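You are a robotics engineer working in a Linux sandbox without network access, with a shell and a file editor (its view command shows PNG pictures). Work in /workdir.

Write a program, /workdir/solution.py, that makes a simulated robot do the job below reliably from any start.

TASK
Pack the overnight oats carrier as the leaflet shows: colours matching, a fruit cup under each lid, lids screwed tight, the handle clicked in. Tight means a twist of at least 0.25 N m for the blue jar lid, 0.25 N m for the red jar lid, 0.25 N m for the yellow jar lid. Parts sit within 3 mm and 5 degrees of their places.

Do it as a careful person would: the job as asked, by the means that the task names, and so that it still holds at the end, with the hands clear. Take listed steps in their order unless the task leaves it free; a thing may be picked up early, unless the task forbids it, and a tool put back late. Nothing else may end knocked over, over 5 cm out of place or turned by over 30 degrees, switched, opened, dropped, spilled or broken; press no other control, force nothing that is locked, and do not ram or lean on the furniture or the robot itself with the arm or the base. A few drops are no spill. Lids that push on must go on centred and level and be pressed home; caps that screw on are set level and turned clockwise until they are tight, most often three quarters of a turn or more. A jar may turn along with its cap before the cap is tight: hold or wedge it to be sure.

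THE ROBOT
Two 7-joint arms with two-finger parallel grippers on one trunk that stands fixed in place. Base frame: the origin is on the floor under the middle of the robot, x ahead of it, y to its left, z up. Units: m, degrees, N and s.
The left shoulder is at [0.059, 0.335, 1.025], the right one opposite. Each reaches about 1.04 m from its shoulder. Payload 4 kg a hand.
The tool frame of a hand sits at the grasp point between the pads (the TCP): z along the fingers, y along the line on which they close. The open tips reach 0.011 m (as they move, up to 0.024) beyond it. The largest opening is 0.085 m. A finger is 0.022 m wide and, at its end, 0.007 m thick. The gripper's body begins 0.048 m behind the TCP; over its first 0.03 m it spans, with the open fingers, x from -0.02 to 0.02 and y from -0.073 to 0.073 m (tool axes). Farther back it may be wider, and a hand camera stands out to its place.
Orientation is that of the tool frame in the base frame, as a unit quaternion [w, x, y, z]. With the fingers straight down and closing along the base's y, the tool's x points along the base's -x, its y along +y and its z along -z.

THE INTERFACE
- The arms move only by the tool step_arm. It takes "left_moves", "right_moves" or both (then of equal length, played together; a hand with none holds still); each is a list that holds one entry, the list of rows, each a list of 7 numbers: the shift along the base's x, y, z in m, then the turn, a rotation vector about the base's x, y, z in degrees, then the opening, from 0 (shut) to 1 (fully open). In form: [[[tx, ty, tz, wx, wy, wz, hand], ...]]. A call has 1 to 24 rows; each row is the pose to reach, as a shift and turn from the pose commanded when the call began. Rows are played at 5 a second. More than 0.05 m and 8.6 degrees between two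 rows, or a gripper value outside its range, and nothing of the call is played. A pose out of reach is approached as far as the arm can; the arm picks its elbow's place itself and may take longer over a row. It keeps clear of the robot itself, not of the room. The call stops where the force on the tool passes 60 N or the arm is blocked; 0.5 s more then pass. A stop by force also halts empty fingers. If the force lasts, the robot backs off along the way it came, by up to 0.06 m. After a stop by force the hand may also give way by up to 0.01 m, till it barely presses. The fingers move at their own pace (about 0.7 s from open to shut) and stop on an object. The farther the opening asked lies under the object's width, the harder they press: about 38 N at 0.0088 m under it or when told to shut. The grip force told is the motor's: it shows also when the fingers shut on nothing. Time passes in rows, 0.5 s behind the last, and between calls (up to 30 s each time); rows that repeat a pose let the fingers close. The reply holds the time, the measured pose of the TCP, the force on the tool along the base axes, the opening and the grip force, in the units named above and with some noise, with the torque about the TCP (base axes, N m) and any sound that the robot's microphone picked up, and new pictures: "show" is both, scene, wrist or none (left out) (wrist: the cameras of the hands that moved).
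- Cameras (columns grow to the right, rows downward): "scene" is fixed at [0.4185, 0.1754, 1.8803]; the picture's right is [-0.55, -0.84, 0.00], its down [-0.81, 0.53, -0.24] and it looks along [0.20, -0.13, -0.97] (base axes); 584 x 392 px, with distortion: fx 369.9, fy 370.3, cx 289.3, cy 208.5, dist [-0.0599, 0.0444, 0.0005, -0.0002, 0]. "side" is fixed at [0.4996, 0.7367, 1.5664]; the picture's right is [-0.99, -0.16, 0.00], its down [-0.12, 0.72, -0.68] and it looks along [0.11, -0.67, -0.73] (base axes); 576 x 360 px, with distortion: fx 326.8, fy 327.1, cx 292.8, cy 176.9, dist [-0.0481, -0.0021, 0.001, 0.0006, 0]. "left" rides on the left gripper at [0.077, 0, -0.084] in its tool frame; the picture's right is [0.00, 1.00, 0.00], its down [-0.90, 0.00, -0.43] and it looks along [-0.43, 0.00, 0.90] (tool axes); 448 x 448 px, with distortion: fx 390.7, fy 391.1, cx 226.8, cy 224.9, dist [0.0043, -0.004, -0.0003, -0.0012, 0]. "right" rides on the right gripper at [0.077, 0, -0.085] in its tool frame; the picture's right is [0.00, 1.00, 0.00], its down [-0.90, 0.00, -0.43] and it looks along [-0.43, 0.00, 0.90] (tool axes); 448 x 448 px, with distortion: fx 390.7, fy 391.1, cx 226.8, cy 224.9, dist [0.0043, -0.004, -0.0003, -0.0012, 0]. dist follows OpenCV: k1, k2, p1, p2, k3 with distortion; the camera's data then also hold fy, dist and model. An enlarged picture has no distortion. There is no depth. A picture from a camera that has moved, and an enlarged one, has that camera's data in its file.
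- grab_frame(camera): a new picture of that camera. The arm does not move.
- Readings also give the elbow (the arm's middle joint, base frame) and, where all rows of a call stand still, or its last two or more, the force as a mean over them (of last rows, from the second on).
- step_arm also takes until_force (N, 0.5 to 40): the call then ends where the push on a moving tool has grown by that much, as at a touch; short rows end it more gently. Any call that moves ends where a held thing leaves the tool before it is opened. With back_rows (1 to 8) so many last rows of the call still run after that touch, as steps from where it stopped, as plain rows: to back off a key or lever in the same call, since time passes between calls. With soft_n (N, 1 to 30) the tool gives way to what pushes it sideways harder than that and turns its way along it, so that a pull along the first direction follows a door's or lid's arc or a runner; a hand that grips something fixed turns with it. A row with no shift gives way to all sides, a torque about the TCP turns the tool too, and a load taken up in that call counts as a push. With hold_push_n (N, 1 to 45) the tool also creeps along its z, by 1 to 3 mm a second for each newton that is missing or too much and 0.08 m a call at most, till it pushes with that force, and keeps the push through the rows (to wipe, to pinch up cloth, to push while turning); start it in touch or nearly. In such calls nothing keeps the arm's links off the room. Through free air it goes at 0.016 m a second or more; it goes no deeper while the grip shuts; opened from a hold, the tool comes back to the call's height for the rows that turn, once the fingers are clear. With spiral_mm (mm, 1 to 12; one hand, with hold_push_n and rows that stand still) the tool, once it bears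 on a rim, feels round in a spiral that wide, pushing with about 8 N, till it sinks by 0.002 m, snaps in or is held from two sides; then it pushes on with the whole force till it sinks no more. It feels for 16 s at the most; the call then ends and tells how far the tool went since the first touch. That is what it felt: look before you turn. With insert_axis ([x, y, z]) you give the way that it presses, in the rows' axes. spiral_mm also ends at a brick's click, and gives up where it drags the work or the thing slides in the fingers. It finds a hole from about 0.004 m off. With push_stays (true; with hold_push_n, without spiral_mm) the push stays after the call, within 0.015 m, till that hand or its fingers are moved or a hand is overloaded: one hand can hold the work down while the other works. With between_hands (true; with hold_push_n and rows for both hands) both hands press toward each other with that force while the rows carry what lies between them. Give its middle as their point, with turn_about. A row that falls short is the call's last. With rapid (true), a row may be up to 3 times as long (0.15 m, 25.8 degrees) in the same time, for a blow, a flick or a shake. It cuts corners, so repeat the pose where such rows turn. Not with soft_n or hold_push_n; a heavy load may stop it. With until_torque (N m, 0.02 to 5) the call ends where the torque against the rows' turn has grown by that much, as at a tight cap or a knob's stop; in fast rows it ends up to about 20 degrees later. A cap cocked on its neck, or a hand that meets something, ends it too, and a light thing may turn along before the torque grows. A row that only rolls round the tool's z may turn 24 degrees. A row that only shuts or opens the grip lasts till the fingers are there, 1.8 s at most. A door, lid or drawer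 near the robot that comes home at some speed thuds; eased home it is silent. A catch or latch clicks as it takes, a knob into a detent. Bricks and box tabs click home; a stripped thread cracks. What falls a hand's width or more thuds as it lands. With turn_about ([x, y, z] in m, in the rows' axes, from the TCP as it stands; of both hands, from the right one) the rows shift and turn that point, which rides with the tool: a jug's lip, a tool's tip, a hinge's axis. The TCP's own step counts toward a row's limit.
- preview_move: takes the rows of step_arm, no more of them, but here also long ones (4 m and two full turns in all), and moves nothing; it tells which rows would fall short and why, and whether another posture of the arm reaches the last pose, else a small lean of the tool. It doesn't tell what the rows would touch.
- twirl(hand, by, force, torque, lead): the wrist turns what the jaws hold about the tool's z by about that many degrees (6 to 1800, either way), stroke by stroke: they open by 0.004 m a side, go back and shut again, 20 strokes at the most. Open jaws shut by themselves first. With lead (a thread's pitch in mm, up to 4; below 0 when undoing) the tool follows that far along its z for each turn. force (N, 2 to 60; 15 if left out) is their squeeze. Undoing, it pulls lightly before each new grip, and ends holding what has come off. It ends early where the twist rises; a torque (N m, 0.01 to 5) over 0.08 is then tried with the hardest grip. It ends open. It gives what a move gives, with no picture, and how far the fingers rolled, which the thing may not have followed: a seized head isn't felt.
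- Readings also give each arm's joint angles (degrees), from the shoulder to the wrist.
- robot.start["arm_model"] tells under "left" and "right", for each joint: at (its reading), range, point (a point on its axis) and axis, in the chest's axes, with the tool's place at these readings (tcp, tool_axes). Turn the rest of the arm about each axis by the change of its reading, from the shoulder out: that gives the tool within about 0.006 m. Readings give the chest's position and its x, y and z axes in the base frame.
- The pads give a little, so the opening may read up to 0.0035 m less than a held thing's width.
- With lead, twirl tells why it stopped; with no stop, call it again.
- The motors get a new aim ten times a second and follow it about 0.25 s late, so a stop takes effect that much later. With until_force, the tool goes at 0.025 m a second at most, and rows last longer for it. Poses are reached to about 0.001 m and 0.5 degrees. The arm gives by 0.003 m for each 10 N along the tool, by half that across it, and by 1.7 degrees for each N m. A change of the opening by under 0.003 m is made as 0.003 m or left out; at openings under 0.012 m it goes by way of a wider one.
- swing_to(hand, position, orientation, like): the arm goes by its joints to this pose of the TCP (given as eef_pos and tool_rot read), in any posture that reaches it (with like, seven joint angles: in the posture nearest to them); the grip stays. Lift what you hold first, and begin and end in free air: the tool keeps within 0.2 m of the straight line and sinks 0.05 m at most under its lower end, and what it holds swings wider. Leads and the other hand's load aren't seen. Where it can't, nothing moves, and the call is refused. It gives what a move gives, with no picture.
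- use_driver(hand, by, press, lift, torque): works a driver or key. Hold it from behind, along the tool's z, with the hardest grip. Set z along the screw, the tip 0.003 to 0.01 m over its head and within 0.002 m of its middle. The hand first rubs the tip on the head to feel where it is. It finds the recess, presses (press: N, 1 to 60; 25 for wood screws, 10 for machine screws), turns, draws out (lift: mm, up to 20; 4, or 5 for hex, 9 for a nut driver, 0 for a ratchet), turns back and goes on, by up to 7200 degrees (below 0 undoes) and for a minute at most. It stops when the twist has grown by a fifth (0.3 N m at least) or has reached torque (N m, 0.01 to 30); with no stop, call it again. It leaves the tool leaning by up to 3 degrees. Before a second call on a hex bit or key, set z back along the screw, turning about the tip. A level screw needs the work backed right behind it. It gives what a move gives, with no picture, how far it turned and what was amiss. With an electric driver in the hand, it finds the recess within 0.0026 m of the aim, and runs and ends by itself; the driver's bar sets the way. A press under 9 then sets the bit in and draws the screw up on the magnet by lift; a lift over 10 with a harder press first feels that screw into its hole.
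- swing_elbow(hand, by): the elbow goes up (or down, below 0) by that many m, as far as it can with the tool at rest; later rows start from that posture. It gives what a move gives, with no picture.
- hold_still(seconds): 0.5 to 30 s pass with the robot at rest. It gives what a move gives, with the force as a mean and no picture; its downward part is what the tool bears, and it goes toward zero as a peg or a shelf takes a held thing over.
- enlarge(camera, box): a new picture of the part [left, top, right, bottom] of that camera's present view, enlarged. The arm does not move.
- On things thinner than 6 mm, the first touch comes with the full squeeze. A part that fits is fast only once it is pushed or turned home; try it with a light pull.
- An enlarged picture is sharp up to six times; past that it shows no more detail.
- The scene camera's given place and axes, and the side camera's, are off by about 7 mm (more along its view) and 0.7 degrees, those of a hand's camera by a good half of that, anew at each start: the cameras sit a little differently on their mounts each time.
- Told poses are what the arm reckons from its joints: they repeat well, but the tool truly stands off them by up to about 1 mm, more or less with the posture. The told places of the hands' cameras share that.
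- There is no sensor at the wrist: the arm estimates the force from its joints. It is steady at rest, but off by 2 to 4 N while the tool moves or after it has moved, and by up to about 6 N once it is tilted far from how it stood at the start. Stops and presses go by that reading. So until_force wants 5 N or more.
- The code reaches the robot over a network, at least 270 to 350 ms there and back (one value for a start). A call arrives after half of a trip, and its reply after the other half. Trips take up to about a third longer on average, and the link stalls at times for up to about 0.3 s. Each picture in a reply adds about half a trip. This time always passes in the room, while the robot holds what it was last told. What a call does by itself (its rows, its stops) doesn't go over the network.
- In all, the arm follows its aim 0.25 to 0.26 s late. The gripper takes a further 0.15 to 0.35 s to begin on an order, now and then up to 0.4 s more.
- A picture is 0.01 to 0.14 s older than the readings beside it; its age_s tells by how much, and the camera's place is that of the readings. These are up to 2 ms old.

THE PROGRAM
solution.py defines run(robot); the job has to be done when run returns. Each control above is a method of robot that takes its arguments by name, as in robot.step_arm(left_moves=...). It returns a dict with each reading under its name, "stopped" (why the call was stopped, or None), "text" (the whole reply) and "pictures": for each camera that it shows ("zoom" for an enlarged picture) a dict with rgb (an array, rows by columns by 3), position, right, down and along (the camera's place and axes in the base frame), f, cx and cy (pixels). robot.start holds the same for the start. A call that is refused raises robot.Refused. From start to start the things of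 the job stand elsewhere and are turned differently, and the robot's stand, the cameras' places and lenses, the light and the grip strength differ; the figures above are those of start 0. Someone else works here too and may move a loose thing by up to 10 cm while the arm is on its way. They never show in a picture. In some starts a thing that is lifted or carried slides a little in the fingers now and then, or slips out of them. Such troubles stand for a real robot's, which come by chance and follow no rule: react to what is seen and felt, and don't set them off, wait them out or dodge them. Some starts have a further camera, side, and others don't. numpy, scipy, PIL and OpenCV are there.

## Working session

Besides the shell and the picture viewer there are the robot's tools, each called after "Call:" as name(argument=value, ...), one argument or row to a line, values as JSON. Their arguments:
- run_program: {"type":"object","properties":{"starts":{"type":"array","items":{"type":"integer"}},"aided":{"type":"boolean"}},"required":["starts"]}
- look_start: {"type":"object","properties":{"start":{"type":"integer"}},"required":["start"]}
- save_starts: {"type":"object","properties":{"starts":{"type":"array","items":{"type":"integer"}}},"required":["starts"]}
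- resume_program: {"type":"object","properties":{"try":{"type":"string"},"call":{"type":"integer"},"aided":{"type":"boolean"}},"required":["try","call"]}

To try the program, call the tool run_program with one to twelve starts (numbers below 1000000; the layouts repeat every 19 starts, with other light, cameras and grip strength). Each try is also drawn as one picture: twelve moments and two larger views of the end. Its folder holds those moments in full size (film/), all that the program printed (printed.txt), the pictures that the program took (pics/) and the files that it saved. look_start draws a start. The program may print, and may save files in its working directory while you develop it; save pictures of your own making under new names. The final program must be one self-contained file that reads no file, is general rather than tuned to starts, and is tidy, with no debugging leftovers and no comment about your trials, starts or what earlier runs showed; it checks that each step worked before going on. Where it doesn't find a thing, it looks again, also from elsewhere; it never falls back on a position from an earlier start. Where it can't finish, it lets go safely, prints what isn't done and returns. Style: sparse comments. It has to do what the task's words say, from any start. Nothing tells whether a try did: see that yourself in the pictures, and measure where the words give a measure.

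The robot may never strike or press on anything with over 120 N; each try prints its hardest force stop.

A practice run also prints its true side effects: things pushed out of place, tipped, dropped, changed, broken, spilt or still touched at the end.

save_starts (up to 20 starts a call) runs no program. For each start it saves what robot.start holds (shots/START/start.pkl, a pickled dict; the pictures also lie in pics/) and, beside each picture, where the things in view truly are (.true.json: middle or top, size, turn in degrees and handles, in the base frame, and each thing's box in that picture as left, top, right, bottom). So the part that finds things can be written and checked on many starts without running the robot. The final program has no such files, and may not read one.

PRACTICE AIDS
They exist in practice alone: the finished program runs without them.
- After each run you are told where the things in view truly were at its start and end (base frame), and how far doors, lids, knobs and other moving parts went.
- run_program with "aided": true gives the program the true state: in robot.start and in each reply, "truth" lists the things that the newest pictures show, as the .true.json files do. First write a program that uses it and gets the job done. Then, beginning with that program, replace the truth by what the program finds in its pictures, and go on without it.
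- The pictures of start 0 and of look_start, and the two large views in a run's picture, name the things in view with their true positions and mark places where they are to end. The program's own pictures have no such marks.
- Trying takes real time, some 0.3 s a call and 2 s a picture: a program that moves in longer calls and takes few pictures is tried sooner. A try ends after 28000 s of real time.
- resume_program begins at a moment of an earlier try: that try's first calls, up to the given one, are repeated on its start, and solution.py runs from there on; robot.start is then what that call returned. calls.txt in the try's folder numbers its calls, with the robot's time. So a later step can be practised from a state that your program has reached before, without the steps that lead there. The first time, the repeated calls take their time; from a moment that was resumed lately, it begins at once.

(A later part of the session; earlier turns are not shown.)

```bash
cd /workdir && cat src/e_find.py src/f_cell.py
```

```text
# ---------------------------------------------------------------- calibration and search

LEVEL = (30, 30, 30, 0.3, 0.3, 30)
COMPASS = (rot(Z, np.arange(0, 360, 30)) @ X)[:, :2]


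def spot_carrier(carrier, view, parts=()):
    """The best fit of the carrier to three patches in a row: blue, red and yellow."""
    centres = [[patch.mean(0) for patch in view.patches(tint, Solids([]))] for tint in COLOURS.values()]
    fits = []
    for trio in itertools.product(*centres):
        blue, red, yellow = (view.on_level(pixel, view.eye[2] - 1) - view.eye for pixel in trio)
        drop = 2 * PITCH * MM / norm(blue - yellow)
        if norm((blue + yellow) / 2 - red) < 0.12 * norm(blue - yellow) and 0.15 < drop < 0.7:
            R = rot(Z, heading(blue - yellow) - 90)
            guess = pose(R, view.eye + drop * (blue + yellow) / 2 - R @ np.multiply((POCKET_X, 0, 20), MM))
            packed = sum((part.opaque.at(guess @ part.seat) for part in parts if part.packed), Solids([]))
            fits.append(fit_outline(carrier, guess, [view], packed, np.r_[0.02, COARSE], LEVEL))
    return max((fit for fit in fits if fit.share > 0.5), key=lambda fit: fit.merit, default=None)


def calibrate(arm, carrier, views):
    """Correct the camera's mount so that views of the carrier and of the finger pads agree."""
    for reaches in (np.r_[0.016, COARSE], NEAR, FINE):
        sightings = []
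        for view in views:
            pads = fit_outline(pad_outline(view.gap), view.tool, [view], Solids([]), reaches, (8, 8, 8, 0.5, 0.5, 0.5))
            seen = fit_outline(carrier, carrier.pose, [view], Solids([]), reaches, (20, 20, 20, 1, 1, 2))
            for fit, fixed, play in ((pads, view.tool, 0.25), (seen, None, 0.4)):
                if fit.share > 0.5:
                    noise = inv(fit.information) + np.diag(np.r_[[play * MM] * 3, np.radians([0.06] * 3)] ** 2)
                    sightings.append((view, fit.pose, fixed, np.linalg.cholesky(inv(noise)).T))

        def unpack(x):
            return arm.mount @ nudged(np.eye(4), x[:6] * MM), nudged(carrier.pose, np.r_[x[6:9], 0, 0, x[9]] * MM)

        def residuals(x):
            mount, T = unpack(x)
            return np.concatenate([x / 30] + [
                weight @ twist_to(seen, view.pose @ inv(view.told @ mount) @ (T if fixed is None else fixed))
                for view, seen, fixed, weight in sightings])
        arm.mount, carrier.pose = unpack(least_squares(residuals, np.zeros(10), loss='soft_l1').x)
        for view in views:
            view.recalibrate()
    return sum(fixed is None for _, _, fixed, _ in sightings) >= 3


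def guesses(part, view, known, bench):
    """Resting poses of the part that would explain a patch, each with how far its outline is off."""
    explained = sum((thing.solids for thing in known if part.tint in thing.edges[:, TINT]), Solids([]))
    stances = [(rarity, pose(rot(Z, yaw)) @ rest) for rarity, (rest, period) in enumerate(part.kind.rests)
               for yaw in range(0, period, 15)]
    tinted = Outline(part.standing.edges[part.standing.edges[:, TINT] == part.tint], part.opaque)
    for patch in view.patches(part.tint, explained, part.kind.faint):
        middle = (patch.min(0) + patch.max(0)) / 2
        extents = ((patch - middle) @ COMPASS.T).max(0)
        for rarity, stance in stances:
            centre = stance[:3, :3] @ part.kind.centre
            height = centre[2] - place(stance, part.kind.hull)[:, 2].min()
            spot = view.on_level(middle, bench.top + height)
            if not bench.holds(spot):
                continue
            T = shifted(stance, view.on_level(middle, bench.level(spot) + height) - centre)
            pixels, depth = view.project(view.visible(tinted, T, Solids([]))[:, POINT])
            if len(pixels) > 8:
                drawn = (pixels.min(0) + pixels.max(0)) / 2
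                misfit = np.abs(((pixels - drawn) @ COMPASS.T).max(0) - extents).mean() * depth.mean() / view.f
                level = place(T, part.kind.centre[None])[0, 2]
                yield misfit + rarity * MM, shifted(T, view.on_level(middle, level) - view.on_level(drawn, level))


def ranked_guesses(part, views, known, bench):
    found = [guess for view in views for guess in guesses(part, view, known, bench)]
    if part.tint == SLATE:
        # The dark sleeve merges with the leaflet's print, so the strip behind the carrier is tried too.
        found += [(0, bench.pose @ pose(p=x * MM * X)) for x in (110, 90, 70, 50)]
    return sorted(found, key=lambda guess: guess[0])


def polish(part, fit, views, others):
    """Try neighbouring stances of a fit, and prefer a level one where it does nearly as well."""
    def refit(T, reaches=NEAR, *spread):
        return fit_outline(part.standing, T, views, others, reaches, *spread)
    centre = pose(p=part.kind.centre)
    if part.kind.twin is not None:
        fit = max(fit, refit(fit.pose @ part.kind.twin), key=lambda f: f.merit)
    for axis in (X, Y, -X, -Y):
        if fit.share < 0.7:
            tipped = nudged(fit.pose @ centre, np.r_[0, 0, 0, 0.4 * axis]) @ inv(centre)
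            fit = max(fit, refit(tipped), key=lambda f: f.merit)
    axes = np.vstack([fit.pose[:3, :3].T, -fit.pose[:3, :3].T])
    up = axes[axes[:, 2].argmax()]
    if angle(up, Z) < 15:
        level = refit(turned_onto(fit.pose @ centre, up, Z) @ inv(centre), FINE, (30, 30, 30, 0.02, 0.02, 30))
        if level.share > fit.share - 0.06:
            return level
    return fit


def search(part, views, known, bench, tries=14):
    """The best fit of a part to the views, or None."""
    others = sum((thing.opaque.at(thing.pose) for thing in known), Solids([]))
    taken = sum((thing.solids for thing in known), Solids([]))
    fits, tried = [], []
    for misfit, T in ranked_guesses(part, views, known, bench):
        if len(tried) == tries or misfit > 10 * MM or (len(tried) > 2 and any(fit.share > 0.72 for fit in fits)):
            break
        distances = [apart(T, U) for U in tried]
        if any(shift < 0.008 and turn < 20 for shift, turn in distances) or sum(shift < 0.04 for shift, _ in distances) > 5:
            continue
        tried.append(T)
        T = fit_outline(part.standing, T, views, others, COARSE[:3], (15, 15, 8, 12, 12, 15)).pose
        fits.append(fit_outline(part.standing, T, views, others, NEAR))

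    def plausible(fit):
        lowest = place(fit.pose, part.kind.hull)[:, 2].min()
        free = taken.clearance(moved_balls(fit.pose, np.r_[part.kind.centre, 0][None])) > 0
        return fit.share > 0.5 and fit.witnesses >= 2 and free and -0.008 < lowest - bench.table < 0.13
    fits = sorted((fit for fit in fits if fit.share > 0.3), key=lambda fit: -fit.merit)
    fits = [polish(part, fit, views, others) for fit in fits[:1 if fits and fits[0].share > 0.72 else 3]]
    return max(filter(plausible, fits), key=lambda fit: fit.merit, default=None)


class Bench:
    """The board under the carrier, the table, the leaflet behind and the counter beside."""

    def __init__(self, carrier_pose):
        self.pose = carrier_pose @ pose(p=39 * MM * X)
        self.top, self.table = self.pose[2, 3], self.pose[2, 3] - 15 * MM
        self.furniture = Solids([block((120, 430, 20), (0, 0, -20)), block((500, 800, 20), (200, 0, -35)),
                                 block((60, 300, 200), (285, 0, 150), R=rot(Y, 20)),
                                 block((500, 300, 200), (-460, 890, -20))]).scaled(MM).at(self.pose)
        self.unseen = Solids([block((200, 560, 35), (-10, 0, 35)), block((20, 140, 75), (100, 0, 75)),
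                              block((20, 90, 55), (15, -250, 55))]).scaled(MM).at(self.pose)

    @property
    def solids(self):
        return self.furniture + self.unseen

    def local(self, point):
        return place(inv(self.pose), point[None])[0] / MM

    def spot(self, x, y, z=0.0):
        return place(self.pose, np.multiply([(x, y, z)], MM))[0]

    def holds(self, point):
        x, y, _ = self.local(point)
        return -240 < x < (160 if abs(y) < 280 else 230) and abs(y) < 600

    def bears(self, points):
        """Whether the points all lie over the board, or all over the table in front of it."""
        x, y, _ = place(inv(self.pose), points).T / MM
        return np.abs(y).max() < 420 and (np.abs(x).max() < 115 or -196 < x.min() < x.max() < -123)

    def level(self, point):
        x, y, _ = self.local(point)
        return self.top if abs(x) < 120 and abs(y) < 430 else self.table


# ---------------------------------------------------------------- moving and looking

class Cell:
    """Both arms and all that is known of the things before them."""

    def __init__(self, robot):
        self.arms = [Arm(robot, hand) for hand in HANDS]
        self.carrier, self.parts = Part('carrier', carrier_kind()), kit()
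        self.bench = None

    def other(self, arm):
        return self.arms[arm is self.arms[0]]

    def nearer(self, point):
        return sorted(self.arms, key=lambda arm: norm(arm.shoulder - point))

    def known(self, *without):
        return [thing for thing in [self.carrier, *self.parts] if thing.pose is not None and thing not in without]

    def obstacles(self, *without):
        return sum((thing.solids for thing in self.known(*without)), self.bench.solids if self.bench else Solids([]))

    def screens(self, *without):
        return sum((thing.opaque.at(thing.pose) for thing in self.known(*without)), Solids([]))

    def route(self, arm, start, target, gap, margin=0.018):
        """A free path between two tool poses, or None."""
        balls = gripper_balls(gap)
        if arm.load:
            balls = np.vstack([balls, moved_balls(arm.hold, arm.load.kind.balls + [0, 0, 0, margin / 2])])
        obstacles = self.obstacles(arm.load) + self.other(arm).solids
        ends = obstacles.clearance(moved_balls(np.array([start, target]), balls))
        limit = max(1.1, arm.strain(np.array([start, target])).max() + 0.05)
        for rise, pivot, turn in itertools.product((0, 0.03, 0.06, 0.1, 0.15, 0.2), (0, 0.15, WRIST_TO_TCP), (0, 360, -360)):
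            height = min(start[2, 3], target[2, 3]) + rise
            A, B = (shifted(T, Z * max(height - T[2, 3], rise / 4)) for T in (start, target))
            A2, B2 = (shifted(T, unit(arm.shoulder - T[:3, 3]) * [1, 1, 0] * 0.085 * max(arm.strain(T) - 0.95, 0))
                      for T in (A, B))
            legs = blend(start, A2, step=0.01), blend(A2, B2, turn, pivot), blend(B2, target, step=0.01)
            if max(arm.strain(leg).max() for leg in legs) < limit and all(
                    obstacles.clearance(moved_balls(leg, balls)).min() > min(end - MM, margin)
                    for leg, end in zip(legs, (ends[0], 1, ends[1]))):
                return np.concatenate(legs)
        return None

    def travel(self, arm, target):
        gap = arm.gap if arm.load else max(arm.gap, arm.opening * MAX_GAP)
        for margin, stops in itertools.product((0.018, 0.005), ([arm.aim, target], [arm.aim, arm.rest, target])):
            paths = [self.route(arm, A, B, gap, margin) for A, B in zip(stops, stops[1:])]
            if all(path is not None for path in paths):
                stopped = arm.follow(np.concatenate(paths), 0.03 if arm.load else 0.04)
                if stopped:
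                    arm.engaged = True
                    raise Trouble(f'the {arm.name} arm was stopped: {stopped}')
                return
        raise Trouble('there is no free way')

    def park(self, arm):
        if apart(arm.aim, arm.rest)[0] > 0.02:
            self.travel(arm, arm.rest)
        if arm.read('joint angles')[5] < 0:
            arm.swing_home()

    def look(self, arm, target, tilt, azimuth, distance, unlike=()):
        """A view of target from about the given direction, or None if there is no such place."""
        turns, rolls = (grid.ravel() for grid in np.meshgrid(np.arange(-180, 180, 20), np.arange(-180, 180, 15)))
        directions = rot(Z, azimuth + turns) @ rot(Y, -tilt) @ -Z
        poses = aim_camera(target, directions, distance, rolls)
        strain = arm.strain(poses)
        cost = np.abs(turns) * tilt / 1500 + strain ** 2 + norm(rotvec(poses[:, :3, :3] @ arm.aim[:3, :3].T)) / 200
        for view in unlike:
            cost += 5 * (angle(directions, target - view.eye) < 0.8 * tilt)
        order = [i for i in np.argsort(cost) if strain[i] < 0.95]
        obstacles, balls = self.obstacles() + self.other(arm).solids, gripper_balls(MAX_GAP)
        free = (poses[i] for i in order if obstacles.clearance(moved_balls(poses[i], balls)) > 0.022)
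        for T in itertools.islice(free, 4):
            if self.route(arm, arm.aim, T, MAX_GAP) is not None:
                arm.set_gap(MAX_GAP)
                self.travel(arm, T)
                return arm.snap()
        return None

    def set_up(self):
        """Find the carrier and calibrate both cameras on it."""
        for arm in self.arms:
            arm.swing_home()
        for arm, ahead, aside in itertools.product(self.arms, (0.6, 0.5, 0.7), (0.1, -0.1, 0.3)):
            self.park(self.other(arm))
            view = self.look(arm, np.array([ahead, aside * arm.side, arm.shoulder[2] - 0.25]), 10, 0, 0.42)
            fit = view and spot_carrier(self.carrier, view)
            if fit:
                break
        else:
            raise Trouble('the carrier was not found')
        self.carrier.pose = turned_onto(fit.pose, fit.pose[:3, 2], Z)
        self.bench = Bench(self.carrier.pose)
        views = []
        for arm in (arm, self.other(arm)):
            self.park(self.other(arm))
            mine = []
            for tilt, azimuth in ((0, 0), (25, -80), (30, 0), (25, 80), (15, 150), (35, -40), (35, 40)):
                view = self.look(arm, self.carrier.middle, tilt, azimuth, 0.33, mine)
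                mine += [view] if view else []
                if len(mine) >= 4 and calibrate(arm, self.carrier, mine):
                    break
            else:
                raise Trouble(f'the {arm.name} camera could not be calibrated')
            self.bench = Bench(self.carrier.pose)
            log('mount', arm.name, arm.mount[:3, 3] / MM, rotvec(arm.mount[:3, :3]), self.carrier.pose[:3, 3] / MM)  #DBG
            views += mine + self.sweep(arm, 0)
        return views

    def sweep(self, arm, variant):
        """Views of the arm's half of the table."""
        self.park(self.other(arm))
        views = []
        for x, y, tilt, azimuth in ((120, 40, 15, 0), (70, 250, 35, 50), (50, 420, 35, 0), (-110, 440, 35, 90),
                                    (-110, 240, 35, -90), (-20, 340, 20, -120)):
            target = self.bench.spot(x - 25 * variant, (y + 30 * variant) * arm.side, 20 + 60 * (y < 100))
            views.append(self.look(arm, target, tilt, (azimuth + 70 * variant) * arm.side, 0.38 - 0.03 * variant))
        return [view for view in views if view]

    def locate(self, parts, views):
        """Search the views for the parts, the most distinct shapes first."""
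        for part in parts:
            part.pose = None
        for part in sorted(parts, key=lambda part: part.kind.rank):
            fit = search(part, views, self.known(), self.bench)
            part.pose = fit and fit.pose
            report('locate', part, fit)  #DBG

    def study(self, point, distance=0.26, azimuths=(-50, 50)):
        """Oblique views of a point."""
        views = []
        for arm in self.nearer(point):
            if len(views) < 2 and not arm.load:
                self.park(self.other(arm))
                for azimuth in azimuths:
                    view = self.look(arm, point, 35, heading(point - arm.shoulder) + azimuth, distance, views)
                    views += [view] if view else []
        return views

    def missing(self):
        return [part for part in self.parts if part.pose is None]

    def hunt(self, views=(), near=None):
        """Look for the missing parts: at promising patches, round a point, then everywhere."""
        for variant in range(4):
            self.locate(self.missing(), views)
            for part in self.missing():
                spots = []
                for _, T in ranked_guesses(part, views, self.known(), self.bench):
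                    if part.pose is None and len(spots) < 3 and all(norm(T[:3, 3] - spot) > 0.08 for spot in spots):
                        spots.append(place(T, part.kind.centre[None])[0])
                        self.locate([part], self.study(spots[-1], azimuths=(-80, 0, 80)))
            if not self.missing() or variant == 3:
                return
            if near is not None and variant == 0:
                views = self.study(near, 0.36, (-80, 0, 80))
            else:
                views = [view for arm in self.arms for view in self.sweep(arm, variant)]

    def inspect(self, part):
        """Measure a loose part from close by, and find again whatever has been moved round it."""
        for attempt in range(3):
            if part.pose is None:
                self.hunt()
            if part.pose is None:
                break
            near = part.middle
            views = self.study(near, azimuths=np.add((-50, 50), 40 * attempt))
            moved = []
            for thing in self.known(self.carrier):
                if not thing.packed and norm(thing.middle - near) < 0.2:
                    others = self.screens(thing)
                    fit = fit_outline(thing.standing, thing.pose, views, others, NEAR, (6, 6, 6, 10, 10, 10))
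                    if thing is part and fit.share > 0.3:
                        fit = polish(part, fit, views, others)
                        report('inspect', part, fit, views[-1])  #DBG
                    if thing is part and fit.share > 0.66:
                        part.pose = fit.pose
                    elif thing is part or (fit.due > 40 and fit.share < 0.3):
                        log('moved?', thing.name, fit.share, fit.due)  #DBG
                        moved.append(thing)
            self.locate(moved, views)
            if not self.missing():
                return
            self.hunt(near=near)
        if part.pose is None:
            raise Trouble('it was not found')

    def track(self, views):
        """Follow the carrier, which slides easily, and what is packed in it; tells whether it was seen."""
        others = self.screens(self.carrier)
        if not views:
            return False
        start = pose(self.carrier.pose[:3, :3], [*self.carrier.pose[:2, 3], self.bench.top])
        for reaches, play in ((FINE, 1.5), (NEAR, 5), (COARSE, 15)):
            fit = fit_outline(self.carrier, start, views, others, reaches, (play, play, 0.5, 0.05, 0.05, play / 2))
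            report('track', self.carrier, fit, views[-1])  #DBG
            if fit.share > 0.55 and fit.found > 25:
                self.move_carrier(fit.pose)
                return True
        return False

    def move_carrier(self, T):
        self.carrier.pose = turned_onto(T, T[:3, 2], Z)
        for part in self.parts:
            if part.packed:
                part.pose = shifted(self.carrier.pose @ part.seat, part.proud * Z)

    def find_carrier(self):
        """Measure the carrier with an empty hand, wherever it has gone."""
        for distance in (0.3, 0.4, 0.45):
            views = self.study(self.carrier.middle, distance)
            if self.track(views):
                return
            for view in views:
                fit = spot_carrier(self.carrier, view, self.parts)
                if fit:
                    self.move_carrier(fit.pose)
                    if self.track(views):
                        return
        raise Trouble('the carrier was not found')
```

```bash
cd /workdir && cat src/g_plan.py src/y_debug.py src/z_run.py build.py ed.py lg.sh
```

```text
# ---------------------------------------------------------------- choosing grasps

STAND_OFF = 0.07
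REGRASP = 3.0


def effort(arm, tools, widths, obstacles, spare=1):
    """The cost of bringing the open hand to each tool pose; infinite where that leaves too little to spare."""
    lean = angle(tools[..., :3, 2], -Z)
    strain = np.max([arm.strain(T) for T in (tools, backed(tools, STAND_OFF), shifted(tools, 0.04 * Z))], axis=0)
    room, least = np.where((lean < 78 - 8 * spare) & (strain < 1.08 - 0.08 * spare), 8 * MM, 0), (0.1 + 1.4 * spare) * MM
    for width, back in itertools.product(np.unique(widths), (0, 0.02, 0.045)):
        left = (room > least) & (widths == width)
        if left.any():
            balls = moved_balls(backed(tools[left], back), gripper_balls(width + 2 * FINGER_ROOM))
            room[left] = np.minimum(room[left], obstacles.clearance(balls, 8 * MM))
    return np.where(room > least, strain ** 2 + (lean / 55) ** 2 + 2 * (1 - room / (8 * MM)) ** 2, np.inf)


def stages(part, bench, obstacles):
    """Poses in which the part may be set down on its way."""
    kind = part.kind
    if part.holder is not None:
        yield from part.holder @ pose(rot(Z, np.arange(0, 360, 360 if len(kind.holders.rows) > 1 else 45)))
    grid = [(x, y) for x in (-70, 0, 60) for y in range(-380, 381, 20)] + [(-160, y) for y in range(-300, 301, 20)]
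    spots = np.array([bench.spot(x, y) for x, y in grid])
    things = Solids(obstacles.rows[2:])
    spots = spots[things.clearance(np.c_[spots + 0.02 * Z, np.zeros(len(spots))][:, None], 0.1) > 0.058]
    chosen = []
    for aim in (part.middle, bench.spot(-160, 0), bench.spot(-70, 200), bench.spot(-70, -200)):
        chosen += [spot for spot in sorted(spots, key=lambda spot: norm(spot - aim))
                   if all(norm(spot - other) > 0.05 for other in chosen)][:1]
    for spot, (rest, period) in itertools.product(chosen, kind.rests[kind.slender:]):
        for yaw in range(0, period, 45):
            T = pose(rot(Z, yaw)) @ rest
            T[:2, 3] = spot[:2] - place(T, kind.centre[None])[0, :2]
            T[2, 3] = bench.level(spot) - place(T, kind.hull)[:, 2].min()
            if bench.bears(place(T, kind.hull)) and things.clearance(moved_balls(T, kind.balls)) > 0.012:
                yield T


class Planner:
    """Finds the cheapest chain of grasps that takes a part to its seat."""

    def __init__(self, cell, part, jitter):
        self.cell, self.part, self.kind = cell, part, part.kind
        self.obstacles = cell.obstacles(part)
        self.costs = self.kind.costs + jitter * np.random.default_rng(int(jitter * 10)).random((2, len(self.kind.costs)))
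        self.targets, self.onward = [None], self.table(cell.seat(part)).min(1)[None]

    def table(self, T):
        """The effort of holding the part at pose T, by arm, turn and grasp."""
        tools = T @ self.kind.turns[:, None] @ self.kind.grasps
        return np.array([effort(arm, tools, self.kind.widths, self.obstacles) for arm in self.cell.arms])

    def add_stages(self):
        self.targets += stages(self.part, self.cell.bench, self.obstacles)
        tables = np.array([self.onward[0]] + [self.table(T).min(1) for T in self.targets[1:]])
        self.values = np.r_[0, np.full(len(tables) - 1, np.inf)]
        for _ in range(4):
            self.onward = tables + self.values[:, None, None]
            self.values[1:] = REGRASP + (tables[1:] + self.onward.min(0) + self.costs).min((1, 2))

    def first_leg(self):
        """The arm, turn and grasp to pick with, and where to put the part (None: its seat)."""
        table = self.table(self.part.pose)
        if (table.min(1) + self.onward[0] + self.costs).min() > REGRASP + 2:
            self.add_stages()
        total = table.min(1) + self.onward + self.costs
        target, arm, grasp = np.unravel_index(total.argmin(), total.shape)
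        log('plan', self.part.name, HANDS[arm], 'target', target, 'of', len(self.targets), 'cost', total.min(), 'pick', table[arm, :, grasp].min(), 'g', self.kind.costs[grasp], self.kind.grasps[grasp][:3, 3] / MM, angle(self.kind.grasps[grasp][:3, 2], -Z))  #DBG
        if np.isinf(total.min()):
            raise Trouble('no grasp reaches it')
        return self.cell.arms[arm], table[arm, :, grasp].argmin(), grasp, self.targets[target]

    def resting_place(self, arm):
        """The best stage for a part that is in the hand."""
        self.add_stages()
        costs = [effort(arm, T @ self.kind.turns @ inv(arm.hold), arm.width, self.obstacles).min() + min(value, 30)
                 for T, value in zip(self.targets[1:], self.values[1:])]
        if np.isinf(min(costs, default=np.inf)):
            raise Trouble('there is no place to set it down')
        return self.targets[1 + np.argmin(costs)]


import sys, time, pickle
RESUME = None
SKIP = lambda part: False
np.set_printoptions(suppress=True, linewidth=220, precision=2)
DBG = dict(n=0, views=[], truth={}, t0=time.time(), sim=0, last=None)
OUT_FILE = open('out.txt', 'w', buffering=1)
def log(*a):
    print(f"[{DBG['n']} {DBG['sim']:.0f}s {time.time() - DBG['t0']:.0f}]", *[np.round(x, 2) if isinstance(x, (np.ndarray, float)) else x for x in a], file=OUT_FILE)
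def trace(arm, control, options, reply):
    DBG['n'] += 1; DBG['sim'] = reply.get('time', DBG['sim']); DBG['last'] = reply
    for t in reply.get('truth') or []:
        k = t['name'] + (('L' if t['centre'][1] > DBG['truth'].get('carry handle', t)['centre'][1] else 'R') if 'ice' in t['name'] else '')
        DBG['truth'][k] = t
    if control == 'enlarge': DBG['pic'] = reply['pictures']['zoom']
    extra = [l for l in reply.get('text', '').split('\n') if not l.startswith(('left_', 'right_', 'time', 'chest', 'left joints', 'right joints', 'truth'))]
    if control not in ('enlarge', 'swing_to', 'hold_still') and (reply.get('stopped') or extra or set(options) - {'left_moves', 'right_moves'}):
        log('   ', control, arm.name, {k: v for k, v in options.items() if 'moves' not in k}, 'F', arm.read('ft_force'), 'T', arm.read('ft_torque'), 'gap', arm.gap / MM, ' | '.join(extra).replace('; the commanded pose is now the measured one', '').replace('; the commanded pose now lies on the row\'s line, as far along as the tool got', '').replace('the force on the tool changed by as much as was asked', 'touch')[:300])
def keep(view, arm):
    view.index = len(DBG['views'])
    DBG['views'].append(dict(tag='', hand=arm.name, pic={**DBG['pic'], 'rgb': cv2.imencode('.png', DBG['pic']['rgb'])[1].tobytes()}, tool=view.tool, gap=view.gap, mount=arm.mount, call=DBG['n'], fits=[], truth=DBG['last'].get('truth')))
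def report(what, part, fit, view=None):
    if not fit: return log(what, part.name, 'NOT FOUND')
    if view is not None: DBG['views'][view.index]['fits'].append((what, part.name, fit.pose))
    h = part.kind.hull; c = place(fit.pose, ((h.min(0) + h.max(0)) / 2)[None])[0]
    w = part.name.split(); key = {'jar': 'oats', 'pack': 'ice'}.get(w[-1], w[-1]); pre = {'blue': 'blue', 'red': 'rasp', 'yellow': 'banana'}[w[0]] if key == 'cup' else '' if key in ('ice', 'handle', 'carrier') else w[0]
    L = [t for t in DBG['truth'].values() if key in t['name'] and t['name'].startswith(pre)]
    t = min(L, key=lambda t: norm(t['centre'] - c)) if L else None
    log(what, part.name, f'v{view.index}' if view is not None else '', f'share {fit.share:.2f} n {fit.found:.0f} w {fit.witnesses}', (c / MM).round(1), 'tilt', angle(fit.pose[:3, 2], Z).round(1), 'yaw', heading(fit.pose[:3, 0]).round(1), *(('err', ((c - t['centre']) / MM).round(1), t['tilt']) if t else ()))
def snapshot(c, tag):
    import copy
    log('SNAP', tag)
    DBG.setdefault('snaps', {})[DBG['n']] = copy.deepcopy(dict(
        arms=[{k: getattr(a, k) for k in ('opening', 'mount', 'cast', 'width', 'bias', 'aim', 'trust', 'reading') if k != 'reading'} for a in c.arms],
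        parts=[{k: getattr(p, k) for k in ('pose', 'packed', 'tight', 'holder', 'proud', 'turned')} for p in [c.carrier] + c.parts],
        bench=c.bench.pose, n=DBG['n']))
def resumed(c):
    if not RESUME: return False
    for o, d in zip(c.arms + [c.carrier] + c.parts, RESUME['arms'] + RESUME['parts']): o.__dict__.update(d)
    c.bench = Bench(RESUME['bench'] @ pose(p=-39 * MM * X)); c.bench.unseen = Solids([]); DBG['n'] = RESUME['n']
    for p in c.parts:
        if p.holder is not None: c.bench.furniture += p.kind.holders.at(p.holder)
    return True
def dump(robot):
    s = {k: v for k, v in robot.start.items() if k != 'pictures'}
    s['pictures'] = {h: {**robot.start['pictures'][h], 'rgb': np.zeros((448, 448, 0))} for h in HANDS}
    pickle.dump(dict(log=DBG['views'], snaps=DBG.get('snaps'), start=s, truth=robot.start.get('truth')), open('log.pkl', 'wb'))




def run(robot):
    if RESUME: robot.start = {**RESUME['start'], **robot.start, 'pictures': RESUME['start']['pictures']}  #DBG
    trace(None, 'swing_to', {}, robot.start); DBG['n'] = 0  #DBG
    import atexit, traceback; DBG['robot'] = robot  #DBG
    packer = Packer(robot)
    for step in (packer.work, *(functools.partial(packer.withdraw, arm) for arm in packer.arms)):
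        try:
            step()
        except Trouble as trouble:
            print(f'Stopped: {trouble}')
            log('STOPPED', trouble)  #DBG
        except Exception: log(traceback.format_exc()[-900:])  #DBG
    dump(robot)  #DBG
    undone = [part.name for part in packer.parts if not part.done]
    print('Not done: ' + ', '.join(undone) if undone else 'The carrier is packed.')
import glob,sys,pickle,base64
final='final' in sys.argv
out=''
for f in sorted(glob.glob('src/*.py')):
    if final and 'debug' in f: continue
    out+=''.join(l for l in open(f) if not(final and '#DBG' in l))
if 'resume' in sys.argv:
    D=pickle.load(open(f'runs/{sys.argv[2]}/log.pkl','rb')); S=dict(D['snaps'][int(sys.argv[3])],start=D['start'])
    out=out.replace('RESUME = None','import base64; RESUME = pickle.loads(base64.b64decode(%r))'%base64.b64encode(pickle.dumps(S)))
open('solution.py','w').write(out.rstrip()+'\n'); compile(out,'solution.py','exec'); print(len(out.splitlines()),'lines')
def sub(f, old, new, n=1):
    s=open(f).read(); assert s.count(old)>=1, (f, old); open(f,'w').write(s.replace(old,new) if n==0 else s.replace(old,new,n))
def between(f, a, b, new):
    s=open(f).read(); i=s.index(a); j=s.index(b,i); open(f,'w').write(s[:i]+new+s[j:])
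A,B,C,D,E,F,G,H,YD,ZR=['src/'+n+'.py' for n in 'a_base b_vision c_arm d_parts e_find f_cell g_plan h_pack y_debug z_run'.split()]
grep -v "  aim " runs/$1/out.txt | sed -n "/$2/,\$p" | grep -v -E "${4:-register}" | awk '!(/ hold .* v[0-9]+ share/ && prev~/ hold .* v[0-9]+ share/){print} {prev=$0}' | sed 's/stopped in row/row/; s/(right hand)//; s/(left hand)//; s/^\[\([0-9]*\) [0-9]*s [0-9]*\] */\1 /; s/  */ /g; s/step_arm //' | cut -c1-150 | head -${3:-50}
```

```bash
cd /workdir && cat src/h_pack.py
```

```text
# ---------------------------------------------------------------- packing

TOUCH = 7
HOVER = 0.01
THREAD, STROKE = 540, 290
TIGHT = 0.65
PROBES = np.array([(0, 0, 0), (2, 0, 0), (-2, 0, 0), (0, 2, 0), (0, -2, 0), (4, 0, 0), (-4, 0, 0)]) * MM


class Packer(Cell):
    """The steps of the job."""

    def seat(self, part):
        T = self.carrier.pose @ part.seat
        if part.base:
            T[:2, 3] = part.base.pose[:2, 3]
        return T

    def misplaced(self, part, T):
        """How far the part at pose T is from its seat: across, up, and turned."""
        seat = self.seat(part)
        offset = place(inv(seat), T[None, :3, 3])[0]
        turn = min(apart(seat @ turn, T)[1] for turn in part.kind.turns)
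        return norm(offset[:2]), offset[2], angle(T[:3, 2], Z) if len(part.kind.turns) > 8 else turn

    def is_socket(self, part, stage):
        """Whether the part has to be lined up with its seat or holder, not just laid down."""
        return stage is None or (part.kind.slender and angle(stage[:3, 2], Z) < 20)

    def gripping(self, arm):
        return arm.gap > max(arm.width - 4.5 * MM, arm.opening * MAX_GAP + 0.8 * MM)

    def check_grip(self, arm):
        if not self.gripping(arm):
            raise Trouble('it is not in the hand')

    def close_on(self, arm, tool, squeeze):
        arm.engaged = True
        if arm.follow(np.array([backed(tool, STAND_OFF - 0.01), tool]), 0.005, until_force=TOUCH + 2):
            raise Trouble('the fingers met something')
        arm.grip(arm.width - squeeze)
        log('gripped', arm.gap / MM, arm.read('finger_force'), arm.read('ft_force'))  #DBG
        self.check_grip(arm)
        if arm.gap > arm.width + 3 * MM:
            raise Trouble('the fingers closed on something else')

    def pick(self, arm, part, turn, grasp):
        kind = part.kind
        part.pose = part.pose @ kind.turns[turn]
        arm.width, grasp = kind.widths[grasp], kind.grasps[grasp]
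        self.park(self.other(arm))
        arm.set_gap(arm.width + 2 * FINGER_ROOM)
        self.travel(arm, backed(part.pose @ grasp, STAND_OFF))
        view = arm.snap()
        fit = fit_outline(part.standing, part.pose, [view], self.screens(part), FINE, (1, 1, 0.6, 0.7, 0.7, 1))
        report('pick', part, fit, view)  #DBG
        if fit.share < 0.35:
            raise Trouble('it has moved')
        part.pose = fit.pose
        self.close_on(arm, part.pose @ grasp, kind.squeeze)
        arm.load, arm.hold, arm.held_gap = part, inv(grasp), arm.gap
        part.turned, arm.snapped, self.other(arm).snapped = 0.0, False, False
        rise = kind.depth + HOVER + max(self.bench.top - place(part.pose, kind.hull)[:, 2].min(), 0)
        if arm.line(shifted(arm.aim, rise * Z), 0.01):
            raise Trouble('it could not be lifted')

    def sense_hold(self, arm, view):
        """Measure how the part sits in the fingers, where it may have slid."""
        self.check_grip(arm)
        part, tool = arm.load, view.tool
        others, held = self.screens(part), tool @ arm.hold
        tips = tool @ pose(p=(0, 0, tip_reach(arm.gap) - 0.008))
        fit = fit_outline(part, held, [view], others, FINE, part.kind.give, tips)
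        report('hold', part, fit, view)  #DBG
        if fit.share < 0.62 and not part.kind.sag:
            slides = (shifted(tips, tool[:3, 0] * x * MM - drop * MM * Z) @ pose(rot(Y, turn)) @ inv(tips) @ held
                      for x in (-4, 0, 4) for drop in range(-4, 32, 4) for turn in (0, -9, 9, -18, 18))
            slid = max((fit_outline(part, T, [view], others, FINE, (4, 0.5, 4, 1, 8, 1), tips) for T in slides),
                       key=lambda fit: fit.merit)
            report('slid', part, slid, view)  #DBG
            fit = slid if slid.share > max(fit.share + 0.12, 0.55) and slid.found > fit.found else fit
        log('   hold change', twist_to(held, fit.pose) * np.r_[[1000] * 3, [57.3] * 3], arm.gap / MM)  #DBG
        if fit.share > 0.3:
            arm.hold = inv(tool) @ fit.pose
        part.pose = tool @ arm.hold
        return fit.share > 0.3 and abs(arm.gap - arm.held_gap) < 2 * MM

    def sense_seat(self, part, view):
        """Measure the carrier, and the jar that the part goes on."""
        if not self.track([view]):
            self.find_carrier()
            raise Trouble('the carrier had moved')
        if part.base:
            jar = part.base
            fit = fit_outline(jar, jar.pose, [view], self.screens(jar), FINE[1:], (0.4, 0.4, 0.1, 0.1, 0.1, 1.5))
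            report('base', jar, fit, view)  #DBG
            if fit.share > 0.5:
                jar.pose = fit.pose

    def line_up(self, arm, stage, height):
        """Hover with the held part over a stage or its seat; gives the tool pose that puts it there."""
        part, view = arm.load, arm.snap()
        for step in range(6):
            firm = self.sense_hold(arm, view)
            if self.is_socket(part, stage) and not firm:
                raise Trouble('it has slid in the fingers')
            tools = (self.seat(part) if stage is None else stage) @ part.kind.turns @ inv(arm.hold)
            costs = effort(arm, tools, arm.width, self.obstacles(part), spare=0)
            if np.isinf(costs.min()):
                raise Trouble('it is not held in a way that fits')
            shift, turn = np.array([apart(shifted(tool, height * Z), view.tool) for tool in tools]).T
            best = np.argmin(costs + np.minimum(turn / 4 + shift * 100, 3))
            log('   align', shift[best] / MM, turn[best])  #DBG
            if step and shift[best] < 2 * MM and turn[best] < 2:
                return tools[best]
            hover = shifted(tools[best], (height + 0.035 * (not firm)) * Z)
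            if norm((hover - arm.aim)[:2, 3]) > 8 * MM or turn[best] > 6:
                self.travel(arm, shifted(hover, 0.012 * Z))
            if not firm:
                return tools[best]
            arm.line(hover, 0.01)
            view = arm.snap()
            part.pose = view.tool @ arm.hold
            if stage is None:
                self.sense_seat(part, view)
        raise Trouble('it could not be lined up')

    def put(self, arm, stage):
        """Lower the held part onto a stage, or else into its seat, and let go."""
        part, kind = arm.load, arm.load.kind
        exact = self.is_socket(part, stage)
        height = HOVER + (kind.depth + kind.sag) * exact
        for probes in (PROBES[:1], PROBES):
            tool = self.line_up(arm, stage, height)
            for probe in probes @ rot(Z, heading((tool @ CAMERA)[:3, 2])).T:
                goal = shifted(tool, probe)
                above = shifted(goal, ((arm.aim - goal)[2, 3] - 2 * MM) * Z)
                arm.follow(np.array([above, shifted(goal, -1.5 * MM * Z)]), 0.002, until_force=TOUCH)
                left = arm.pose[2, 3] - goal[2, 3]
                log('   descent', part.name, 'left', left / MM, 'xy', (arm.pose - goal)[:2, 3] / MM)  #DBG
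                self.check_grip(arm)
                if left < kind.slack + kind.sag or not exact:
                    return self.release(arm)
                arm.line(shifted(arm.aim, 6 * MM * Z), 0.004)
            arm.line(shifted(arm.aim, (height - left) * Z), 0.01)
        if stage is not None:
            part.holder = None
        raise Trouble('it does not go in')

    def release(self, arm):
        if arm.load:
            arm.load.pose, arm.load = arm.pose @ arm.hold, None
        arm.grip(max(arm.width + 2 * FINGER_ROOM, arm.gap))
        arm.line(backed(arm.aim, STAND_OFF))
        arm.engaged = False

    def accept(self, part, T):
        """Count the part as packed if pose T is in its seat; from then on it goes with the carrier."""
        across, up, turn = self.misplaced(part, T)
        log('   seated', across / MM, up / MM, turn)  #DBG
        part.packed = across < 2.6 * MM and -3 * MM < up < part.kind.slack and turn < 4.5
        if part.packed:
            part.proud = up * part.kind.fastens
            self.move_carrier(self.carrier.pose)
        return part.packed

    def verify(self, part, views=()):
        """Look whether the part sits in its seat, from further sides if need be."""
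        for distance in (None, 0.24, 0.28)[not views:]:
            if distance:
                views = self.study(place(self.seat(part), part.kind.centre[None] / 2)[0], distance)
            if self.track(views):
                fit = fit_outline(part.standing, part.pose, views, self.screens(part), FINE, (1, 1, 2, 0.7, 0.7, 1.5))
                report('verify', part, fit, views[-1])  #DBG
                if fit.share > 0.45 and self.accept(part, fit.pose):
                    return
        part.packed = False
        raise Trouble('it is not seen in its seat')

    def come_over(self, part, point, turns, width, roll=0, handicaps=(0, 0)):
        """Bring the finger tips over a point of a packed part, with the wrist rolled about as asked."""
        tools = backed(pose(self.carrier.pose[:3, :3] @ turns @ DOWN, point), tip_reach(width))
        costs = np.array([effort(arm, tools, width, self.obstacles(part), spare=0) + handicap
                          + np.abs(arm.posture(tools)[3] - roll) / 20 for arm, handicap in zip(self.arms, handicaps)])
        if np.isinf(costs.min()):
            raise Trouble('it is out of reach')
        hand, turn = np.unravel_index(costs.argmin(), costs.shape)
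        arm, tool = self.arms[hand], tools[turn]
        self.park(self.other(arm))
        arm.width = width
        arm.set_gap(width and width + 2 * FINGER_ROOM)
        self.travel(arm, backed(tool, STAND_OFF))
        log('   over', arm.name, np.array(arm.posture(tool)))  #DBG
        return arm, tool

    def centre(self, arm, part, tool):
        """The tool pose, corrected by a look at the packed part below."""
        view, before = arm.snap(), part.middle
        self.track([view])
        fit = fit_outline(part, part.pose, [view], self.screens(part), FINE, (1, 1, 0.3, 0.3, 0.3, 1))
        report('over', part, fit, view)  #DBG
        if fit.share < 0.3:
            raise Trouble('it has moved')
        part.pose = fit.pose
        return shifted(tool, (part.middle - before) * [1, 1, 0])

    def steadying(self, arm, point):
        """The cost and grasp with which the arm best holds the carrier while the other hand turns at point."""
        kind, tools = self.carrier.kind, self.carrier.pose @ self.carrier.kind.grasps
        swept = Solids([post(80, -20, 60), post(110, 50, 400)]).scaled(MM).at(pose(p=point))
        costs = effort(arm, tools, kind.widths, self.obstacles() + swept, spare=0) + kind.costs
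        costs -= 5 * norm(tools[:, :3, 3] - point)
        return (costs.min(), kind.grasps[costs.argmin()]) if np.isfinite(costs.min()) else (20, None)

    def steady(self, arm, grasp):
        kind = self.carrier.kind
        arm.width = kind.widths[0]
        log('   steady', arm.name, grasp[:3, 3] / MM, grasp[:3, 2])  #DBG
        arm.set_gap(arm.width + 2 * FINGER_ROOM)
        self.travel(arm, backed(self.carrier.pose @ grasp, STAND_OFF))
        if not self.track([arm.snap()]):
            raise Trouble('the carrier had moved')
        self.close_on(arm, self.carrier.pose @ grasp, kind.squeeze)

    def screw(self, lid):
        """Turn a lid in long strokes, the last part slowly, till it is felt to be tight."""
        width, point = lid.kind.widths[0], lid.pose[:3, 3] + 0.012 * Z
        costs, grasps = zip(*(self.steadying(self.other(arm), point + 0.02 * Z) for arm in self.arms))
        arm, tool = self.come_over(lid, point, rot(Z, np.arange(0, 360, 5)), width, STROKE / 2, costs)
        helper, grasp = self.other(arm), grasps[self.arms.index(arm)]
        if grasp is not None:
            self.steady(helper, grasp)
        tool = self.centre(arm, lid, tool)
        self.close_on(arm, tool, lid.kind.squeeze)
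        stroke, tight = 0, False
        def state():  #DBG
            if DBG['last'].get('truth') is not None: arm.snap(); log('TRUTH', [(t['name'], t['yaw'], t['centre']) for t in DBG['last'].get('truth') or [] if 'carrier' in t['name'] or (t['name'].startswith(lid.name.split()[0]) and 'jar' in t['name'])])  #DBG
        state()  #DBG
        for _ in range(10):
            if stroke > STROKE - 20:
                arm.grip(width + 2 * FINGER_ROOM)
                arm.resync()
                arm.roll(-stroke, 20)
                arm.line(shifted(tool, -2 * MM * Z))
                arm.grip(width - lid.kind.squeeze)
                stroke = 0
            self.check_grip(arm)
            free = min(THREAD - 15 - lid.turned, STROKE - stroke)
            by, step = (free, 18) if free > 10 else (min(48, STROKE - stroke), 2)
            went, stopped = arm.roll(by, step, hold_push_n=8, until_torque=TIGHT)
            stroke, lid.turned = stroke + went, lid.turned + went
            slipping = lid.turned > THREAD + 20 and arm.read('ft_torque')[2] > TIGHT / 2
            tight = 'torque' in (stopped or '') or slipping
            log('ROLL', round(went, 1), round(lid.turned, 1), 'z', arm.pose[:3, 3] / MM, 'T', arm.read('ft_torque'), bool(stopped), 'j7', arm.read('joint angles')[6])  #DBG
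            if stopped or tight:
                break
        state()  #DBG
        self.release(arm)
        if grasp is not None:
            self.release(helper)
        return tight

    def click(self, handle):
        """Press the handle straight down with the tips of the shut fingers; tells whether it snapped in."""
        leans = np.array([rot(Y, -lean) @ rot(Z, yaw) for lean in (0, 8, 16, 24) for yaw in (0, 180)])
        arm, tool = self.come_over(handle, handle.middle + 0.01 * Z, leans, 0)
        tool, arm.engaged = self.centre(arm, handle, tool), True
        if not arm.follow(shifted(tool, np.outer((0.01, -0.006), Z)), 0.004, until_force=TOUCH):
            raise Trouble('the fingers did not meet it')
        log('touched', (arm.pose - tool)[:3, 3] / MM)  #DBG
        arm.line(shifted(arm.aim, -0.02 * Z), 0.001, until_force=40)
        log('pressed', (arm.pose - tool)[:3, 3] / MM)  #DBG
        arm.follow(np.array([shifted(tool, 0.01 * Z), backed(tool, STAND_OFF)]), 0.02)
        arm.engaged = False
        return any(each.snapped for each in self.arms)

    def fasten(self, part):
        snapshot(self, 'fasten ' + part.name)  #DBG
        felt = self.screw(part) if part.base else self.click(part)
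        part.proud = 0
        self.move_carrier(self.carrier.pose)
        self.verify(part)
        log('FASTENED', part.name, felt, part.packed, part.proud / MM)  #DBG
        part.tight = felt and part.proud < 2.5 * MM
        if not part.tight:
            raise Trouble('it is not fast yet')

    def recover(self, part):
        """After trouble: get empty hands out of the way, and look for a part that has fallen."""
        for arm in self.arms:
            fallen = arm.load and not self.gripping(arm)
            near = arm.pose[:3, 3]
            if fallen or (arm.engaged and not arm.load):
                self.release(arm)
            if fallen:
                part.pose = None
                self.hunt(near=np.r_[near[:2], self.bench.top + 0.02])

    def advance(self, part, failures):
        """Take a part one leg further: to a stage, or into its seat."""
        arm = next((arm for arm in self.arms if arm.load), None)
        if arm is None:
            snapshot(self, 'pack ' + part.name)  #DBG
            self.inspect(part)
            if self.accept(part, part.pose):
                return
            arm, turn, grasp, part.stage = Planner(self, part, 0.3 * failures).first_leg()
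            self.pick(arm, part, turn, grasp)
        elif failures % 2 == 0:
            part.stage = Planner(self, part, 0).resting_place(arm)
        self.put(arm, part.stage)
        if part.stage is None:
            self.verify(part, [arm.snap()])

    def pack(self, part):
        """Get a part seated and fastened, in spite of mishaps."""
        failures, troubled = 0, False
        for _ in range(20):
            if part.done or failures > 8:
                break
            try:
                if troubled:
                    self.recover(part)
                troubled = False
                if part.packed:
                    self.fasten(part)
                else:
                    self.advance(part, failures)
            except Trouble as trouble:
                print(f'{part.name}: {trouble}')
                log('TROUBLE', part.name, str(trouble)[:150])  #DBG
                failures, troubled = failures + 1, True
        if not part.done:
            raise Trouble(f'the {part.name} could not be packed')

    def survey(self):
        self.hunt(self.set_up())
        self.bench.unseen = Solids([])
        for part in self.known():
            if part.kind.slender and angle(part.pose[:3, 2], Z) < 10:
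                part.holder = part.pose
                self.bench.furniture += part.kind.holders.at(part.pose)
        packs = [part for part in self.known() if part.tint == CYAN]
        for part, T in zip(packs, sorted((part.pose for part in packs), key=lambda T: -T[1, 3])):
            part.pose = T

    def work(self):
        if not resumed(self):  #DBG
            self.survey()
        for part in self.parts:
            if SKIP(part): continue  #DBG
            self.pack(part)

    def withdraw(self, arm):
        """Set down whatever the hand holds, and take it out of the way."""
        if arm.load:
            try:
                self.put(arm, Planner(self, arm.load, 0).resting_place(arm))
            except Trouble:
                arm.line(shifted(arm.aim, (self.bench.table - arm.aim[2, 3]) * Z), 0.005, until_force=TOUCH)
        if arm.engaged:
            self.release(arm)
        self.park(arm)
```

```bash
cd /workdir && ls runs | grep 017; for s in 0 3 6 13 23 26 28 29 33 35; do echo "== $s"; grep -E "TROUBLE|STOPPED" runs/017_start$s/out.txt | sed 's/^\[\([0-9]*\) [0-9]*s [0-9]*\] */\1 /' | cut -c1-110; done
```

```text
017_start0
017_start13
017_start23
017_start26
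017_start28
017_start29
017_start3
017_start33
017_start35
017_start6
== 0
171 TROUBLE yellow cup it could not be lifted
234 TROUBLE blue lid it does not go in
== 3
397 TROUBLE blue spoon the carrier had moved
406 TROUBLE blue spoon the carrier had moved
407 TROUBLE blue spoon there is no free way
408 TROUBLE blue spoon there is no free way
409 TROUBLE blue spoon there is no free way
410 TROUBLE blue spoon there is no free way
411 TROUBLE blue spoon there is no free way
412 TROUBLE blue spoon there is no free way
413 TROUBLE blue spoon there is no free way
413 STOPPED the blue spoon could not be packed
== 6
316 TROUBLE left ice pack the left arm was stopped: stopped in row 5 (left hand): the held thing left the tool
393 TROUBLE blue spoon there is no free way
394 TROUBLE blue spoon there is no free way
== 13
421 TROUBLE yellow spoon it is not seen in its seat
497 TROUBLE handle it does not go in
== 23
115 TROUBLE blue cup the left arm was stopped: stopped in row 5 (left hand): the held thing left the tool; the
155 TROUBLE red cup the left arm was stopped: stopped in row 4 (left hand): the held thing left the tool; the 
424 TROUBLE red spoon it is not in the hand
== 26
105 TROUBLE yellow jar it has slid in the fingers
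106 TROUBLE yellow jar it has slid in the fingers
108 TROUBLE yellow jar the left arm was stopped: stopped in row 4 (left hand): the held thing left the tool; t
451 TROUBLE handle it is not fast yet
460 TROUBLE handle it is not fast yet
463 TROUBLE handle the fingers did not meet it
474 TROUBLE handle it is not fast yet
477 TROUBLE handle the fingers did not meet it
482 TROUBLE handle the fingers did not meet it
493 TROUBLE handle it is not fast yet
502 TROUBLE handle it is not fast yet
511 TROUBLE handle it is not fast yet
511 STOPPED the handle could not be packed
== 28
120 TROUBLE yellow jar it has slid in the fingers
121 TROUBLE yellow jar it has slid in the fingers
198 TROUBLE yellow cup the left arm was stopped: stopped in row 8 (left hand): the held thing left the tool; t
483 TROUBLE handle it has slid in the fingers
484 TROUBLE handle it has slid in the fingers
485 TROUBLE handle it has slid in the fingers
486 TROUBLE handle it has slid in the fingers
487 TROUBLE handle it has slid in the fingers
488 TROUBLE handle it has slid in the fingers
489 TROUBLE handle it has slid in the fingers
490 TROUBLE handle it has slid in the fingers
491 TROUBLE handle it has slid in the fingers
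491 STOPPED the handle could not be packed
== 29
53 TROUBLE blue jar it has moved
302 TROUBLE yellow lid no grasp reaches it
306 TROUBLE yellow lid no grasp reaches it
== 33
104 TROUBLE red jar the carrier had moved
115 TROUBLE red jar the carrier had moved
533 TROUBLE handle it is not fast yet
542 TROUBLE handle it is not fast yet
551 TROUBLE handle it is not fast yet
560 TROUBLE handle it is not fast yet
569 TROUBLE handle it is not fast yet
578 TROUBLE handle it is not fast yet
== 35
```

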